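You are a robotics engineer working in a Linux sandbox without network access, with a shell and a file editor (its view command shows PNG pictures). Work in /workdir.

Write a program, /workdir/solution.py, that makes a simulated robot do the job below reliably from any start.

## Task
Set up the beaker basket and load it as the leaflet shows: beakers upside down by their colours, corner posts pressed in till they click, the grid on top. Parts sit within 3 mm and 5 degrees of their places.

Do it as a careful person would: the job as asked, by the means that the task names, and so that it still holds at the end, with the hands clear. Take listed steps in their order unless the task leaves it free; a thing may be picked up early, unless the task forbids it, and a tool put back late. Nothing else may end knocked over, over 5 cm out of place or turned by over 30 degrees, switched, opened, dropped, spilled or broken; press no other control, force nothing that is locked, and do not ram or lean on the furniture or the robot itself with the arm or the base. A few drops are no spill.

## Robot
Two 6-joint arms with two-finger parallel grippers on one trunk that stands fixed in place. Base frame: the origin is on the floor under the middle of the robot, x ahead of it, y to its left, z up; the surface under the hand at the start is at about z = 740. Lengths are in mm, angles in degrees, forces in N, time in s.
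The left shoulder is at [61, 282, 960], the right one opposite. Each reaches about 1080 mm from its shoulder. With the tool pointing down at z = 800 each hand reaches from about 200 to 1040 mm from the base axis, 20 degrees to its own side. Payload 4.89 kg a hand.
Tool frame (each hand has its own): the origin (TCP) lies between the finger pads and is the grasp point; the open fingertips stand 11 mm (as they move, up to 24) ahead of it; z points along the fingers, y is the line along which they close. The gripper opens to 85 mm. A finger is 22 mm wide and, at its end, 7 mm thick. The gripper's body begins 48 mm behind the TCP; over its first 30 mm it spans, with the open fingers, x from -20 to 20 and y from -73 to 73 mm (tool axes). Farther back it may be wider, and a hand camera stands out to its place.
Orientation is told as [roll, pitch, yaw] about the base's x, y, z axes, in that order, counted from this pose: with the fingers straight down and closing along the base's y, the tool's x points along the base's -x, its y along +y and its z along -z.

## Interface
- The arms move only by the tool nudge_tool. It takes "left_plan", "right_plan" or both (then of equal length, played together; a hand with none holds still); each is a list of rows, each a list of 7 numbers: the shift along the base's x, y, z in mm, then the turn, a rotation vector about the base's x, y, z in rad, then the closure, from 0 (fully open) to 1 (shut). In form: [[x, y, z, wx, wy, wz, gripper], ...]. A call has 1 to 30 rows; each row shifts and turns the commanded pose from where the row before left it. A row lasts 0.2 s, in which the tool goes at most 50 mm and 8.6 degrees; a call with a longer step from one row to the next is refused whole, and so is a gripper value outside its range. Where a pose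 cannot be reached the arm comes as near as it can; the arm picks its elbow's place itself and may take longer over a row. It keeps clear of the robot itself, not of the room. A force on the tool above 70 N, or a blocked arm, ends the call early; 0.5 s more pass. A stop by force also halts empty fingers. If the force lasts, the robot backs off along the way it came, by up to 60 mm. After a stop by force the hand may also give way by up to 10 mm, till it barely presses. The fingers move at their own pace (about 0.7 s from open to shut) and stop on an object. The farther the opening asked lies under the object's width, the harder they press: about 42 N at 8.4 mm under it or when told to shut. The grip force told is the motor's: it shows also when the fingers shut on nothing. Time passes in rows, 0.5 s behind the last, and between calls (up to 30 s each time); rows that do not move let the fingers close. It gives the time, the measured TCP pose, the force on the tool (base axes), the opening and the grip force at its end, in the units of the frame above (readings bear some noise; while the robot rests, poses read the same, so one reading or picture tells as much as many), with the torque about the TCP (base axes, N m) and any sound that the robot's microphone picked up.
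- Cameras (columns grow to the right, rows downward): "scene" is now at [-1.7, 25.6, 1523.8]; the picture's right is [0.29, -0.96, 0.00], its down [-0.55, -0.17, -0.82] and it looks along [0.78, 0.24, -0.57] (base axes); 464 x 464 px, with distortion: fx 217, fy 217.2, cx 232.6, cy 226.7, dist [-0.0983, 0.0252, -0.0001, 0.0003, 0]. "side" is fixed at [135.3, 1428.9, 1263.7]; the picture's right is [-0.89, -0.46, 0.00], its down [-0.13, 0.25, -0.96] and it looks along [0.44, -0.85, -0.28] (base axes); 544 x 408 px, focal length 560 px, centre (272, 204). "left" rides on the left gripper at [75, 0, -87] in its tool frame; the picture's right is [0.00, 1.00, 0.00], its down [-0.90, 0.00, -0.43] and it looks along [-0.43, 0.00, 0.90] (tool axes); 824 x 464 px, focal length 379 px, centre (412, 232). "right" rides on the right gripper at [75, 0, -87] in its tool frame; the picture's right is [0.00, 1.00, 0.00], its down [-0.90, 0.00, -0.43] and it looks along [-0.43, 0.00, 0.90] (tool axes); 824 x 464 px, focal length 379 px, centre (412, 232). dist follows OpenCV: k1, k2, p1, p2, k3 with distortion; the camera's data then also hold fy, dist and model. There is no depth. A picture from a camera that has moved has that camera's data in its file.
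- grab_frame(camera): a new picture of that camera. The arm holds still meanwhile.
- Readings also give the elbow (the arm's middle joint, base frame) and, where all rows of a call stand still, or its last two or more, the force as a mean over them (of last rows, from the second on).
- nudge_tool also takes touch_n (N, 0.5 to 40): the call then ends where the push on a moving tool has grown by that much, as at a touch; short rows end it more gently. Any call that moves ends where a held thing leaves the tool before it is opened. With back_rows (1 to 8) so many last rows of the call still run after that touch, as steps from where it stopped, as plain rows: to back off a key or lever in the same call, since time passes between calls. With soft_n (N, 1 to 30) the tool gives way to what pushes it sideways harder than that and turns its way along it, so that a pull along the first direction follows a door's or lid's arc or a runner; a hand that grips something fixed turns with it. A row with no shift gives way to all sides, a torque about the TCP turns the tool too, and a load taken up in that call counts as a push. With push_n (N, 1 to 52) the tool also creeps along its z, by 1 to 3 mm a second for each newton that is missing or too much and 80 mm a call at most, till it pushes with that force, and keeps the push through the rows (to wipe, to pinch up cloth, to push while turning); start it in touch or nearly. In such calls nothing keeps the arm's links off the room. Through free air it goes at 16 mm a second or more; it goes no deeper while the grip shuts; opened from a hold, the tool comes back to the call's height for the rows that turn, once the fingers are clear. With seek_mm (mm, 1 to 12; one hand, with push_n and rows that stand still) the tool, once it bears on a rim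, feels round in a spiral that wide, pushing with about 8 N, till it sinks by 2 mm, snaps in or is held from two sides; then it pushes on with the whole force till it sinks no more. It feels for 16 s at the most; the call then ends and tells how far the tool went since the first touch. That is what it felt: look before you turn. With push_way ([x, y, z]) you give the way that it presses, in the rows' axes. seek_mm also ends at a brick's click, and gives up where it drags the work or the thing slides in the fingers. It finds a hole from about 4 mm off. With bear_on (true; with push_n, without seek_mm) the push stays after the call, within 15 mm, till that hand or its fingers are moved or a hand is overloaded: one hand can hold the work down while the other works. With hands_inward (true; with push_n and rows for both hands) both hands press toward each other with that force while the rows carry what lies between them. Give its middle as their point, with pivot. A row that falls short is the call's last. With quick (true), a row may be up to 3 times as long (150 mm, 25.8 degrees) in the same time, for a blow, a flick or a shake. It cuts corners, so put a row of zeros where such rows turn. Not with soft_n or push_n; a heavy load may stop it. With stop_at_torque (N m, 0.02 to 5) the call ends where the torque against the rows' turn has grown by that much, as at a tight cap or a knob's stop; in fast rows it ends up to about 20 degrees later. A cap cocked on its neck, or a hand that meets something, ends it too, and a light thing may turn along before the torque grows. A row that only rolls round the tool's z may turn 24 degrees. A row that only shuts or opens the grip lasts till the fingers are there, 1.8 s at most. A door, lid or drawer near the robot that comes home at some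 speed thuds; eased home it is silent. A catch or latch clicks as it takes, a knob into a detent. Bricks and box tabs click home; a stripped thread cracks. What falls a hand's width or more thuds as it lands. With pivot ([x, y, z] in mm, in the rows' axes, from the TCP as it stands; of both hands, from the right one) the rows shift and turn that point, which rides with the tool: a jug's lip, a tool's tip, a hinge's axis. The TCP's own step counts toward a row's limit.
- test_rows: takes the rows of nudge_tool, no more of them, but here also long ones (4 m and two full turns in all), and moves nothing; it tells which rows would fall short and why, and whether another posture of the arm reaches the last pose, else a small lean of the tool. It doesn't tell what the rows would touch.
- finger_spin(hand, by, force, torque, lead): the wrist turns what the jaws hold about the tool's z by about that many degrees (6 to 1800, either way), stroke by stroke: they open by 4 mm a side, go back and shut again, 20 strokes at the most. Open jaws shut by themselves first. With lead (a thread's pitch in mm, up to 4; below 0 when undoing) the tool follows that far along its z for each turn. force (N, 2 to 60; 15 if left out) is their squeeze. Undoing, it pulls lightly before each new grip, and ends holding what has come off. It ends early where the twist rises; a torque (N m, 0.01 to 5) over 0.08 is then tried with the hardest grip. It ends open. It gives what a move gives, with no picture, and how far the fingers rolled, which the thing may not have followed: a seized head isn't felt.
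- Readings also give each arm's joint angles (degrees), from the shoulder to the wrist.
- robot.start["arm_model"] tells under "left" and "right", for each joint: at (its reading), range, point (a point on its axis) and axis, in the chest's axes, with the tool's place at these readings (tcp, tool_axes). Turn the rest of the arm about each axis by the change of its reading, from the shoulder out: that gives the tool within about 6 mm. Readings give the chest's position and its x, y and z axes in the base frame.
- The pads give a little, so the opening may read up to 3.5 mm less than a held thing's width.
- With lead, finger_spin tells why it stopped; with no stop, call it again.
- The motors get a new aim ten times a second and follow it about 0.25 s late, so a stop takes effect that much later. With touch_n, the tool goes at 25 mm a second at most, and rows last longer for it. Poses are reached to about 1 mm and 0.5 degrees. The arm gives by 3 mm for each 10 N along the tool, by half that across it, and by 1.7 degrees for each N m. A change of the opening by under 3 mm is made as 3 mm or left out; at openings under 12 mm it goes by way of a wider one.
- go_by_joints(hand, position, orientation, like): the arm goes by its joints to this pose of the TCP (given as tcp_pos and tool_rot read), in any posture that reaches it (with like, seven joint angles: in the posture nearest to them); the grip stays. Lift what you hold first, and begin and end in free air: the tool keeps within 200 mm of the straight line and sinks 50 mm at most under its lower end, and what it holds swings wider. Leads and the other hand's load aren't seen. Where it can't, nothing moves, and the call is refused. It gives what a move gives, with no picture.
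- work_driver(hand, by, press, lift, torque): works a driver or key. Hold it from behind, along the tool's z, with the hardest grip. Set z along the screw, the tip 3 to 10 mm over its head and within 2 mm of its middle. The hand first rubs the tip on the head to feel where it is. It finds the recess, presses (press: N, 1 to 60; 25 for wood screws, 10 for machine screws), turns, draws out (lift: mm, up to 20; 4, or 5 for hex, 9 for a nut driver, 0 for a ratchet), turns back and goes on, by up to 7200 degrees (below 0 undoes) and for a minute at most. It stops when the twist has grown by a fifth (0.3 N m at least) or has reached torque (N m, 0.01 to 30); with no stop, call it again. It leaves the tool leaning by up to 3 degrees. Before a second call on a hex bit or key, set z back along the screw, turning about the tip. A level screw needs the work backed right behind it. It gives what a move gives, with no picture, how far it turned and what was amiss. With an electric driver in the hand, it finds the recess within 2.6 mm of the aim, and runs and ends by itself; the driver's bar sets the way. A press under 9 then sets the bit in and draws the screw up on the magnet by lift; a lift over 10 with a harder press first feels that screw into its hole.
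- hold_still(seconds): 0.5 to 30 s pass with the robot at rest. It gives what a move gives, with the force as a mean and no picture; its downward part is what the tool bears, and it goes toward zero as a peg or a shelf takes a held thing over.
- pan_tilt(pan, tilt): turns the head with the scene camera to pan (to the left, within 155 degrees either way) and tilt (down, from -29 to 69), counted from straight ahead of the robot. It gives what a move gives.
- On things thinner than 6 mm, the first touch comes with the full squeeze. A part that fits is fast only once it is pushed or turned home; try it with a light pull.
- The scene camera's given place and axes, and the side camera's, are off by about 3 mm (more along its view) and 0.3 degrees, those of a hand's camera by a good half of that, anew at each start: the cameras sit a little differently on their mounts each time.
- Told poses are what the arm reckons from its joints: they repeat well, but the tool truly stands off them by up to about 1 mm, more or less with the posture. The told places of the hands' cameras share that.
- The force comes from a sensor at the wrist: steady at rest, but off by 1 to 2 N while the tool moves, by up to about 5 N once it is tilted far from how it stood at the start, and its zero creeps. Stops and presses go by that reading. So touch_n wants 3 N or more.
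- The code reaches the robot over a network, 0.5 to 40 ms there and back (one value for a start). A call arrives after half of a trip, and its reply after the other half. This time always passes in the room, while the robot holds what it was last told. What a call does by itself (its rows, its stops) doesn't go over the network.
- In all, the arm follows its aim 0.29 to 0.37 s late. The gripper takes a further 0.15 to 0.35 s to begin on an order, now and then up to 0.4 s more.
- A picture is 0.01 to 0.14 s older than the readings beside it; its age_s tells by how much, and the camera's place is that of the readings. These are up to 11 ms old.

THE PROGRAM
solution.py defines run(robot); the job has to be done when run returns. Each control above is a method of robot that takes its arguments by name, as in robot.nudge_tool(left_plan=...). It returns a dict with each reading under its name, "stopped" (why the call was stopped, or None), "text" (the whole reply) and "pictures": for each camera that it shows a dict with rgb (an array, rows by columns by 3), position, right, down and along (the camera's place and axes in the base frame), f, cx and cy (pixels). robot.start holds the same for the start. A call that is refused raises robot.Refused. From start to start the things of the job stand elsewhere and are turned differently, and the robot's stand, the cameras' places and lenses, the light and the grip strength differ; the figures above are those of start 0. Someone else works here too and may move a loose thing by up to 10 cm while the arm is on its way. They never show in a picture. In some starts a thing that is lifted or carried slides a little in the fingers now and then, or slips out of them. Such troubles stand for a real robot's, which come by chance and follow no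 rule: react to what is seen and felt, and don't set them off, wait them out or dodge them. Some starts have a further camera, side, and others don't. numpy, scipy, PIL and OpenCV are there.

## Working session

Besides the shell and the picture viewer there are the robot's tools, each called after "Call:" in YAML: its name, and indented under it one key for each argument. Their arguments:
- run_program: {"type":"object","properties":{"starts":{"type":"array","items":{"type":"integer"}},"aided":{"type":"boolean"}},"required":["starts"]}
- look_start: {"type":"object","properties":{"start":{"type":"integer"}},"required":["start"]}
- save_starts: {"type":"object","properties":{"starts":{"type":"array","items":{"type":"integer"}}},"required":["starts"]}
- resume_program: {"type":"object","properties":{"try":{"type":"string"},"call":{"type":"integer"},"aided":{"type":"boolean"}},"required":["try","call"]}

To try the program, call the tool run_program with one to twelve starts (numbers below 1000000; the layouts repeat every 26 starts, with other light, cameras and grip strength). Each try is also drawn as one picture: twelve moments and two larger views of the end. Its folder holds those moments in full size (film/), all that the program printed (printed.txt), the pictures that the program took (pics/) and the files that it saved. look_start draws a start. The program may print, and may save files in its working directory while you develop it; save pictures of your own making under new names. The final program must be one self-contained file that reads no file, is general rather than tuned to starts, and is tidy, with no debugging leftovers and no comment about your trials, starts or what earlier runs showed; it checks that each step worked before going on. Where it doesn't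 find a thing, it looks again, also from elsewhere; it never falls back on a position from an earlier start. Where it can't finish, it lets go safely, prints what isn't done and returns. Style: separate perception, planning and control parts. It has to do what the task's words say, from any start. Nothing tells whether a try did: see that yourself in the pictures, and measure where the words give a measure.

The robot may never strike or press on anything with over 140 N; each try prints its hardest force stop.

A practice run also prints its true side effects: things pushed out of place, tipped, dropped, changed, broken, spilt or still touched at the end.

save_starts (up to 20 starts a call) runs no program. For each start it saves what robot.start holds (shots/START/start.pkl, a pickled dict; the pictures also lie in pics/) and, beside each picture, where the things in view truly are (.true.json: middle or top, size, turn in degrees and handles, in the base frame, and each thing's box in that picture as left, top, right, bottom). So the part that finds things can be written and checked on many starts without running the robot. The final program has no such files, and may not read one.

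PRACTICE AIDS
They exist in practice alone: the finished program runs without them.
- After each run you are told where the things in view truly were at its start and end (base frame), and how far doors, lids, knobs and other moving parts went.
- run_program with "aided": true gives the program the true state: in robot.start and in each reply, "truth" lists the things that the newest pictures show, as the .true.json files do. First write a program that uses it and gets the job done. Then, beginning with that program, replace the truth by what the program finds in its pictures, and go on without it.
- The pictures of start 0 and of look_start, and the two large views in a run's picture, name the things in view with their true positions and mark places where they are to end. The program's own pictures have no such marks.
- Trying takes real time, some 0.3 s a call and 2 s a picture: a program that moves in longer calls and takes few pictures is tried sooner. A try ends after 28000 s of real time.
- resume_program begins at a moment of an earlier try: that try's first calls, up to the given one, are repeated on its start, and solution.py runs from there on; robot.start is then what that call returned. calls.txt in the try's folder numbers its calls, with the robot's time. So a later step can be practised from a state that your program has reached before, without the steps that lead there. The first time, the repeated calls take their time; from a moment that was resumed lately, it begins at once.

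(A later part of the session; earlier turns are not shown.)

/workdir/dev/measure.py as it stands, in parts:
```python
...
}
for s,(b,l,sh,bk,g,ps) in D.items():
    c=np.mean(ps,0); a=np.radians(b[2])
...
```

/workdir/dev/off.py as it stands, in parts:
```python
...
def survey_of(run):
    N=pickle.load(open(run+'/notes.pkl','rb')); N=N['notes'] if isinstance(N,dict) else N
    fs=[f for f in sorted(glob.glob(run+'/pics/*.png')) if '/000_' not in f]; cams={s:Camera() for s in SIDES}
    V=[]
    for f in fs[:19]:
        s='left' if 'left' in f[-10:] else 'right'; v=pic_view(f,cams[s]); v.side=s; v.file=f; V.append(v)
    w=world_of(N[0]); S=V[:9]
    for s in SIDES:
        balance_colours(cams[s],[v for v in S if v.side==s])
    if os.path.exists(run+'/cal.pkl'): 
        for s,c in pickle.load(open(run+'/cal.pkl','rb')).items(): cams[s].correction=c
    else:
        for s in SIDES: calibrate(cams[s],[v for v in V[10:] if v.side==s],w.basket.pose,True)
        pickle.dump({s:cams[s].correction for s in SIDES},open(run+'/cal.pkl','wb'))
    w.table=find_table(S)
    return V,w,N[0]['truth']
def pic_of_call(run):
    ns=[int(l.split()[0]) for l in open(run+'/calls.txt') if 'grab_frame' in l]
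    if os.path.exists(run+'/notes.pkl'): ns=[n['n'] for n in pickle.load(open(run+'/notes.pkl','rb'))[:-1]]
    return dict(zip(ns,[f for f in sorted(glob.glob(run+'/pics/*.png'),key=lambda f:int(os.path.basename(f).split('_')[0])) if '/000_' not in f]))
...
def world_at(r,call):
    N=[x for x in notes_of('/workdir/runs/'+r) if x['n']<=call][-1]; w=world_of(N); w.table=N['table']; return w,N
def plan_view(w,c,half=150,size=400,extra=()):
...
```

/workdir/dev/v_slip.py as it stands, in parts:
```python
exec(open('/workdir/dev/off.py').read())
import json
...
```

View /tmp/slips1.png

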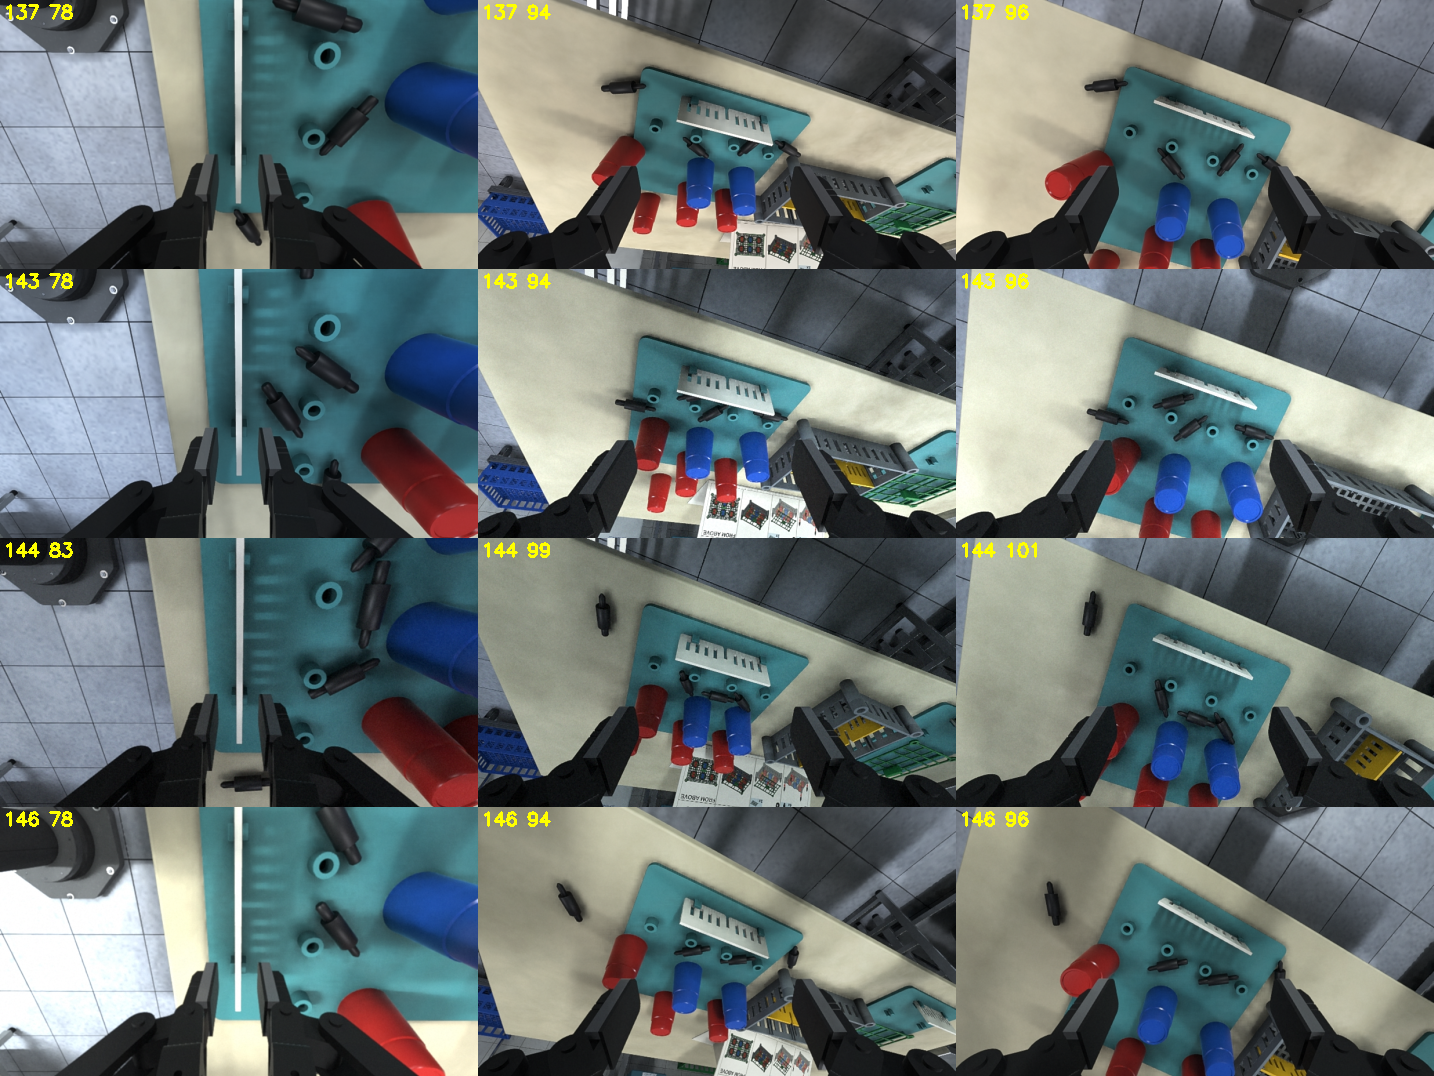

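```bash
cd /workdir && cat > /tmp/m.py <<'EOF'
exec(open('/workdir/dev/off.py').read())
def mont(L,name,c=4,k=.44):
    R=[]
    for r,ns in L:
        P=pic_of_call('/workdir/runs/'+r)
        for n in ns:
            n=min(P,key=lambda m:abs(m-n))
            im=cv2.resize(cv2.imread(P[n]),None,fx=k,fy=k,interpolation=cv2.INTER_AREA); cv2.putText(im,'%s %d'%(r[-3:],n),(3,18),0,.6,(0,255,255),2); R.append(im)
    R+=[R[0]*0]*(-len(R)%c)
    cv2.imwrite(name,np.vstack([np.hstack(R[i:i+c]) for i in range(0,len(R),c)]))
mont([('026_start138',(49,57,58,65,67,69,80,84,90,91,97,98)),('026_start142',(474,491,493,495,524,540,542,544)),('026_start147',(440,454,456,458))],'/tmp/slips2.png')
EOF
OMP_NUM_THREADS=1 python /tmp/m.py
```

```text
(no output)
```

View /tmp/slips2.png

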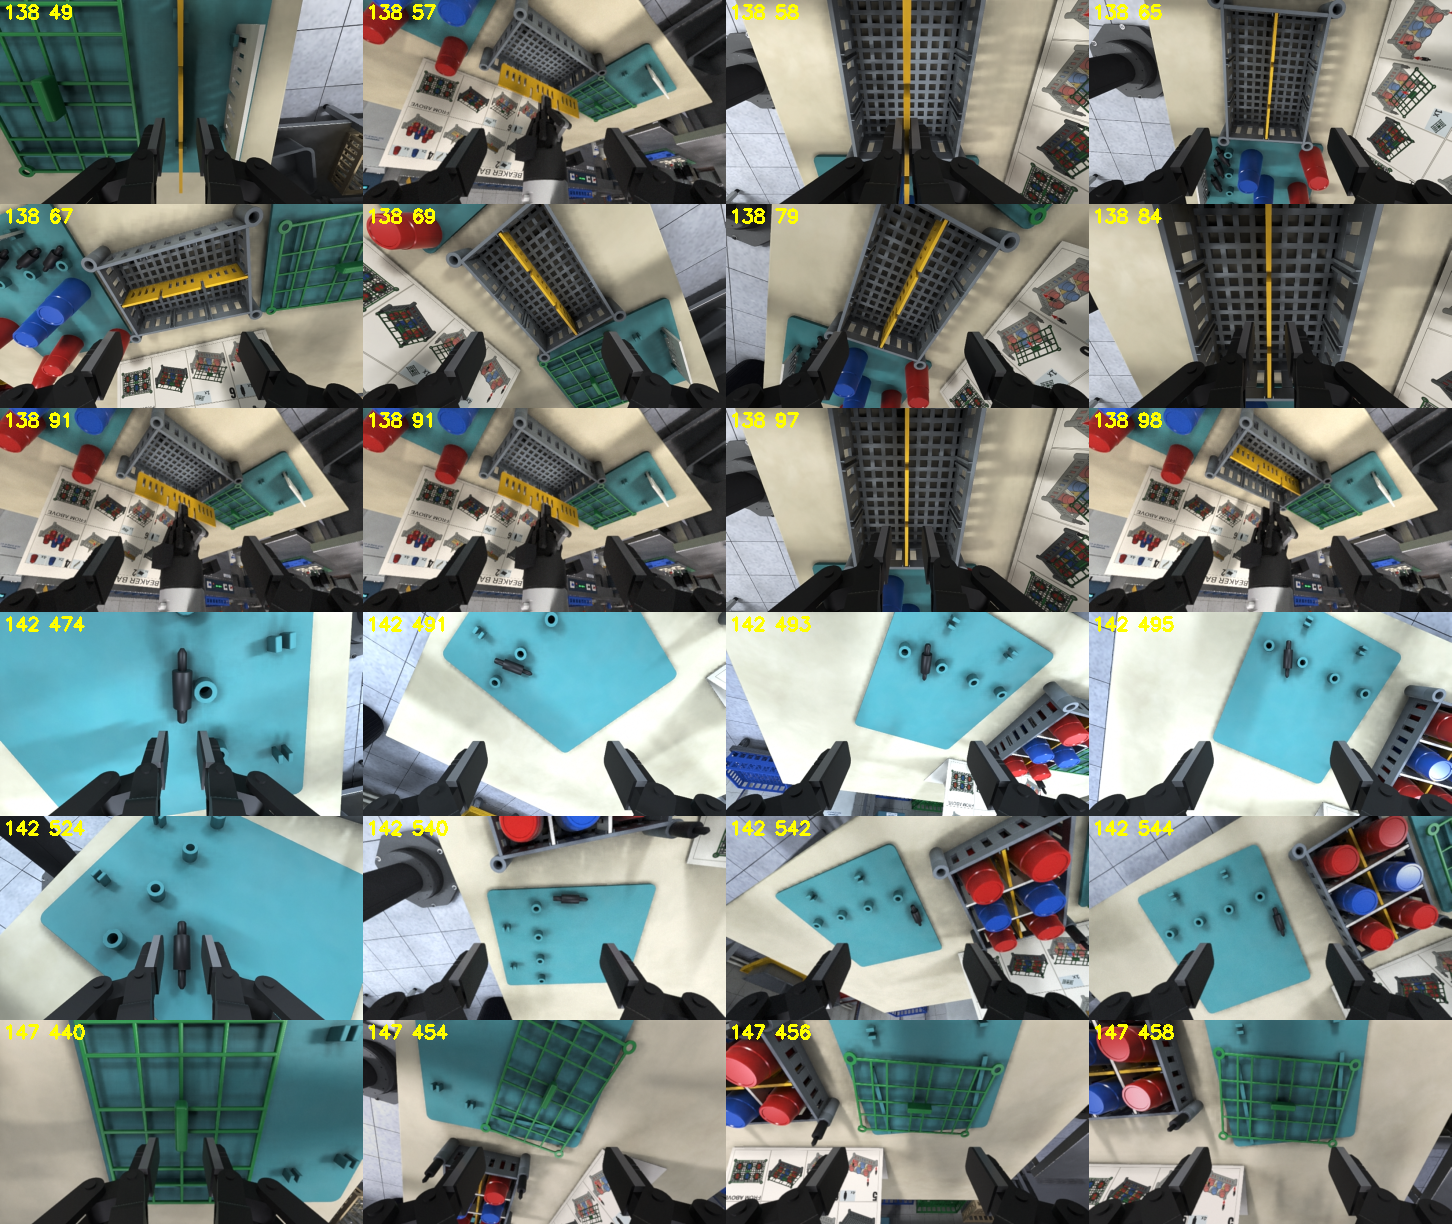

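Call:
run_program:
  starts: [151,152]

```text
start 151: the program ran to its end; ended at 1071 s after 486 calls; force stops 0; side effects: none; picture: runs/027_start151/film.png
truly, at the start (base frame, mm): beaker basket middle [796.0, 219.0, 772.0], turned -85.0 degrees; long divider middle [691.0, 540.0, 776.0], turned -91.0 degrees; short divider middle [631.0, 541.0, 776.0], turned -91.0 degrees; short divider middle [635.0, -95.0, 776.0], turned -90.0 degrees; juice beaker middle [887.0, -95.0, 790.0], turned -90.0 degrees; juice beaker middle [795.0, -3.0, 790.0], turned -90.0 degrees; juice beaker middle [846.0, -216.0, 790.0], turned -1.0 degrees; juice beaker middle [955.0, -179.0, 787.0], turned -25.0 degrees; juice beaker middle [795.0, -95.0, 790.0], turned -90.0 degrees; juice beaker middle [879.0, -22.0, 790.0], turned -87.0 degrees; hold-down grid middle [832.0, 538.0, 770.0], turned -91.0 degrees; corner post middle [683.0, 85.0, 749.0], turned -109.0 degrees; corner post middle [691.0, -93.0, 757.0], turned 57.0 degrees; corner post middle [672.0, -138.0, 757.0], turned 2.0 degrees; corner post middle [702.0, -200.0, 783.0], turned -90.0 degrees; beaker basket beaker board middle [770.0, -95.0, 752.0], turned -90.0 degrees
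truly, at the end (base frame, mm): beaker basket middle [797.0, 219.0, 772.0], turned -85.0 degrees; long divider middle [797.0, 219.0, 776.0], turned 95.0 degrees; short divider middle [794.0, 256.0, 776.0], turned -174.0 degrees; short divider middle [800.0, 181.0, 776.0], turned 6.0 degrees; juice beaker middle [841.0, 146.0, 790.0], turned -58.0 degrees; juice beaker middle [834.0, 222.0, 790.0], turned -102.0 degrees; juice beaker middle [766.0, 139.0, 790.0], turned 38.0 degrees; juice beaker middle [751.0, 291.0, 790.0], turned 23.0 degrees; juice beaker middle [759.0, 215.0, 790.0], turned -96.0 degrees; juice beaker middle [828.0, 298.0, 790.0], turned -98.0 degrees; hold-down grid middle [797.0, 218.0, 852.0], turned 96.0 degrees; corner post middle [700.0, 333.0, 822.0], turned -99.0 degrees; corner post middle [869.0, 349.0, 822.0], turned 96.0 degrees; corner post middle [724.0, 88.0, 822.0], turned -60.0 degrees; corner post middle [893.0, 105.0, 822.0], turned 156.0 degrees; beaker basket grid board middle [766.0, 539.0, 752.0], turned -91.0 degrees
The basket is set up and loaded.

start 152: the program ran to its end; ended at 1220 s after 533 calls; force stops 0; side effects: none; picture: runs/027_start152/film.png
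truly, at the start (base frame, mm): beaker basket middle [762.0, 313.0, 772.0], turned 162.0 degrees; long divider middle [692.0, 628.0, 776.0], turned -86.0 degrees; short divider middle [632.0, 624.0, 776.0], turned -86.0 degrees; short divider middle [635.0, 5.0, 776.0], turned -90.0 degrees; juice beaker middle [887.0, 5.0, 790.0], turned -90.0 degrees; juice beaker middle [761.0, 96.0, 790.0], turned 53.0 degrees; juice beaker middle [799.0, -132.0, 790.0], turned 85.0 degrees; juice beaker middle [925.0, -88.0, 790.0], turned 82.0 degrees; juice beaker middle [795.0, 5.0, 790.0], turned -90.0 degrees; juice beaker middle [916.0, 109.0, 790.0], turned 88.0 degrees; hold-down grid middle [832.0, 637.0, 770.0], turned -86.0 degrees; corner post middle [647.0, 107.0, 757.0], turned -43.0 degrees; corner post middle [729.0, 29.0, 757.0], turned -50.0 degrees; corner post middle [673.0, -55.0, 757.0], turned -17.0 degrees; corner post middle [610.0, -205.0, 749.0], turned -119.0 degrees; beaker basket beaker board middle [770.0, 5.0, 752.0], turned -90.0 degrees
truly, at the end (base frame, mm): beaker basket middle [762.0, 313.0, 772.0], turned 162.0 degrees; long divider middle [762.0, 313.0, 776.0], turned 162.0 degrees; short divider middle [799.0, 301.0, 776.0], turned -108.0 degrees; short divider middle [726.0, 325.0, 776.0], turned 72.0 degrees; juice beaker middle [679.0, 300.0, 790.0], turned -46.0 degrees; juice beaker middle [774.0, 349.0, 790.0], turned 97.0 degrees; juice beaker middle [846.0, 326.0, 790.0], turned 136.0 degrees; juice beaker middle [701.0, 372.0, 790.0], turned 125.0 degrees; juice beaker middle [751.0, 277.0, 790.0], turned -49.0 degrees; juice beaker middle [823.0, 253.0, 790.0], turned 124.0 degrees; hold-down grid middle [763.0, 313.0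, 852.0], turned 162.0 degrees; corner post middle [671.0, 431.0, 822.0], turned -157.0 degrees; corner post middle [619.0, 269.0, 822.0], turned -48.0 degrees; corner post middle [853.0, 195.0, 822.0], turned -132.0 degrees; corner post middle [905.0, 357.0, 822.0], turned 137.0 degrees; beaker basket grid board middle [767.0, 633.0, 752.0], turned -86.0 degrees
Trouble: the part slipped out of the fingers.
Trouble: the part slipped out of the fingers.
The basket is set up and loaded.
```

```bash
cd /workdir && cmp solution.py dev/solution_v25.py && cmp solution.py runs/026_start150/solution.py && echo same; sed -n 1,40p solution.py; echo ...; grep -nE "open\(|pickle|imwrite|imread|np\.(load|save)|truth|aided|DEBUG|TODO|RESUMED|DROP\b|sleep|hold_still" solution.py; echo "-- prints"; grep -n "print(" solution.py; echo "-- words"; grep -niE "\b(trial|tried|start [0-9]|run [0-9]|earlier run|layout|practice)" solution.py; awk 'length>120' solution.py | wc -l
python - <<'EOF'
import ast,re
src=open('/workdir/solution.py').read(); t=ast.parse(src)
names=[n.name for n in ast.walk(t) if isinstance(n,(ast.FunctionDef,ast.ClassDef))]
for n in t.body:
    if isinstance(n,ast.Assign):
        names+=[x.id for tg in n.targets for x in ast.walk(tg) if isinstance(x,ast.Name)]
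    if isinstance(n,(ast.Import,ast.ImportFrom)): names+=[(a.asname or a.name) for a in n.names]
print('unused:',[n for n in set(names) if len(re.findall(r'\b'+re.escape(n)+r'\b',src))<2])
EOF
```

```text
same
"""Sets up and loads the beaker basket: dividers, beakers, corner posts, hold-down grid.

Lengths are in mm. A pose is a 4 x 4 matrix in the robot's base frame; a "hold" is the pose
of a part in the frame of the tool that grips it.
"""
import copy
import itertools
from collections import Counter
from dataclasses import dataclass, replace
from functools import lru_cache

import cv2
import numpy as np
from scipy.optimize import least_squares
from scipy.spatial.transform import Rotation

# ======================================================================================
# Geometry
# ======================================================================================

X, Y, Z = np.eye(3)


def unit(v):
    return np.asarray(v, float) / (np.linalg.norm(v) + 1e-12)


def turn(axis, degrees):
    """Rotation matrix about a unit axis."""
    x, y, z = axis
    k = np.array([[0, -z, y], [z, 0, -x], [-y, x, 0]])
    angle = np.radians(degrees)
    return np.eye(3) + np.sin(angle) * k + (1 - np.cos(angle)) * k @ k


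def pose_of(position=(0, 0, 0), rotation=np.eye(3)):
    pose = np.eye(4)
    pose[:3, :3], pose[:3, 3] = rotation, position
    return pose

...
-- prints
2371:                print(f"Trouble: {trouble}.")
2378:            print(f"The hands could not be drawn back: {trouble}.")
2381:            print("Not done: " + (", ".join(undone) or "no part is in the basket") + ".")
2383:            print("The basket is set up and loaded.")
-- words
814:            trials = [posed(state + nudge) for nudge in np.vstack([np.zeros(6), 1e-3 * np.eye(6)])]
815:            errors = np.array([np.concatenate([m.errors(trial) for m in matches]) for trial in trials])
1654:        moves, tried = [], []
1656:            if any(np.linalg.norm(place - other) < 35 for other in tried):
1658:            tried.append(place)
1669:            if (moves and len(tried) >= 5) or len(tried) >= 40:
0
unused: ['__post_init__']
```

```bash
cd /workdir && python - <<'EOF'
import re
s=open('dev/measure.py').read()
new='''D = {
138:((839,208,-90),(840,209,91),[(840,246,-179),(840,171,0)],[(878,133),(878,208),(801,133),(801,284),(801,208),(877,285)],(840,208,90),[(755,85),(924,332),(754,331),(925,86)]),
139:((771,170,-87),(771,170,93),[(769,208,-177),(773,132,3)],[(728,243),(808,173),(804,248),(814,97),(733,167),(737,92)],(771,170,93),[(863,52),(848,298),(679,288),(693,43)]),
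140:((871,306,-90),(871,306,-90),[(871,345,180),(872,269,0)],[(909,383),(833,307),(833,384),(833,230),(909,307),(909,230)],(871,306,90),[(956,429),(786,429),(786,183),(956,183)]),
167:((749,324,-154),(749,324,-154),[(783,340,116),(715,308,-64)],[(834,322),(732,358),(663,325),(697,256),(765,290),(800,391)],(750,324,-155),[(896,300),(823,454),(601,347),(675,194)]),
142:((838,221,-177),(838,221,-177),[(800,219,93),(876,223,-86)],[(761,255),(836,259),(765,179),(917,188),(840,184),(912,264)],(839,221,-177),[(956,313),(710,299),(720,129),(966,143)]),
143:((782,111,-90),(782,111,90),[(781,149,180),(782,73,0)],[(745,36),(820,112),(744,187),(820,187),(744,112),(820,36)],(783,112,90),[(867,234),(697,-12),(697,234),(867,-12)]),
144:((814,169,173),(814,169,173),[(776,174,83),(852,165,-97)],[(735,141),(819,206),(743,216),(896,198),(811,132),(885,122)],(814,169,173),[(947,238),(682,100),(703,269),(926,70)]),
146:((845,260,-90),(845,259,90),[(845,298,180),(846,222,0)],[(883,184),(807,260),(807,184),(808,337),(884,259),(882,335)],(846,259,90),[(761,383),(931,383),(760,137),(930,137)]),
147:((824,154,-84),(824,154,96),[(820,192,-174),(828,116,6)],[(780,226),(786,151),(854,234),(794,76),(862,158),(869,82)],(825,153,96),[(752,24),(897,285),(728,268),(921,40)]),
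148:((794,170,-90),(794,170,90),[(794,208,-180),(795,132,0)],[(832,95),(833,170),(756,95),(831,247),(756,170),(755,247)],(794,171,90),[(709,293),(879,47),(879,293),(709,47)]),
149:((777,149,-92),(777,149,87),[(779,188,178),(776,111,-2)],[(813,73),(816,147),(742,228),(737,76),(739,152),(818,224)],(777,149,88),[(698,276),(687,30),(867,269),(857,23)]),
150:((800,164,-9),(800,164,171),[(762,171,81),(838,158,-99)],[(719,139),(806,202),(868,114),(880,189),(794,127),(731,214)],(799,165,-9),[(935,228),(665,100),(692,268),(907,61)]),
151:((797,219,-85),(797,219,95),[(794,256,-174),(800,181,6)],[(841,146),(834,222),(766,139),(751,291),(759,215),(828,298)],(797,218,96),[(700,333),(869,349),(724,88),(893,105)]),
152:((762,313,162),(762,313,162),[(799,301,-108),(726,325,72)],[(679,300),(774,349),(846,326),(701,372),(751,277),(823,253)],(763,313,162),[(671,431),(619,269),(853,195),(905,357)]),
}
'''
exec(s[:s.index('D = {')]+new+s[s.index('for s,(b,l'):])
import cv2, glob, numpy as np
R=[]
for d in sorted(glob.glob('runs/02[67]_*')):
    f=sorted(glob.glob(d+'/pics/*.png'))[-2]
    im=cv2.imread(f)[:,130:694]; im=cv2.resize(im,None,fx=.66,fy=.66,interpolation=cv2.INTER_AREA)
    cv2.putText(im,d[-3:],(3,18),0,.6,(0,255,255),2); R.append(im)
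R+=[R[0]*0]*(-len(R)%4)
cv2.imwrite('/tmp/ends26.png',np.vstack([np.hstack(R[i:i+4]) for i in range(0,len(R),4)]))
EOF
cat runs/02[567]_*/printed.txt | sort | uniq -c; grep -l slipped runs/02[567]_*/printed.txt | wc -l; cmp solution.py runs/027_start152/solution.py && echo same
```

```text
138 long 0.7 short 0.8 beakers 1.1 grid 0.7 posts 0.1 angle 0.7
139 long 0.4 short 0.5 beakers 1.1 grid 0.4 posts 0.5 angle 0.3
140 long 0.0 short 1.4 beakers 2.0 grid 0.0 posts 0.0 angle 0.0
167 long 0.4 short 0.9 beakers 0.8 grid 1.3 posts 0.5 angle 0.6
142 long 0.0 short 0.2 beakers 1.1 grid 1.0 posts 0.4 angle 0.7
143 long 0.0 short 1.0 beakers 1.4 grid 1.4 posts 0.0 angle 0.0
144 long 0.6 short 0.8 beakers 1.5 grid 0.6 posts 0.4 angle 0.1
146 long 1.1 short 0.6 beakers 1.9 grid 1.1 posts 0.3 angle 0.2
147 long 0.6 short 0.8 beakers 1.1 grid 1.3 posts 0.5 angle 0.4
148 long 0.0 short 1.0 beakers 1.4 grid 1.0 posts 0.0 angle 0.0
149 long 0.6 short 0.6 beakers 1.4 grid 0.6 posts 0.5 angle 0.6
150 long 0.4 short 0.8 beakers 1.0 grid 1.1 posts 0.6 angle 0.3
151 long 0.6 short 1.3 beakers 1.1 grid 0.9 posts 0.5 angle 0.6
152 long 0.0 short 0.9 beakers 1.0 grid 1.0 posts 0.6 angle 0.4
     26 The basket is set up and loaded.
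     18 Trouble: the part slipped out of the fingers.
10
same
```

View /tmp/ends26.png

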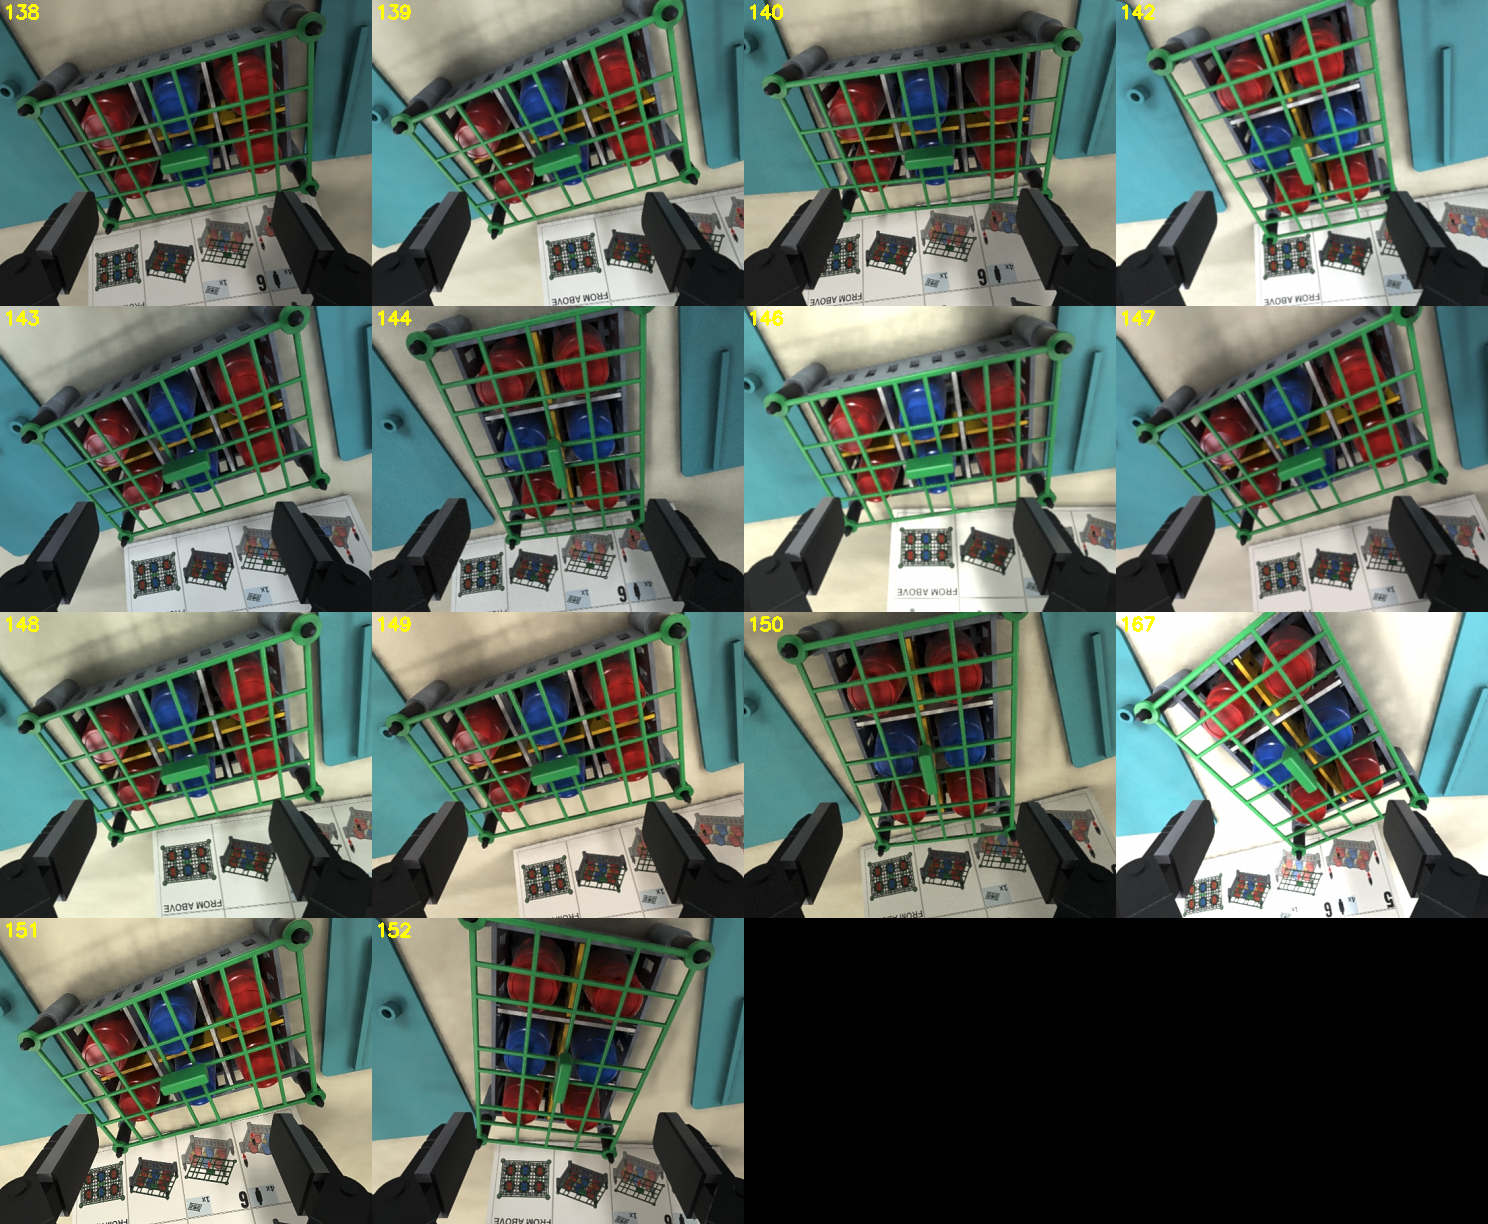

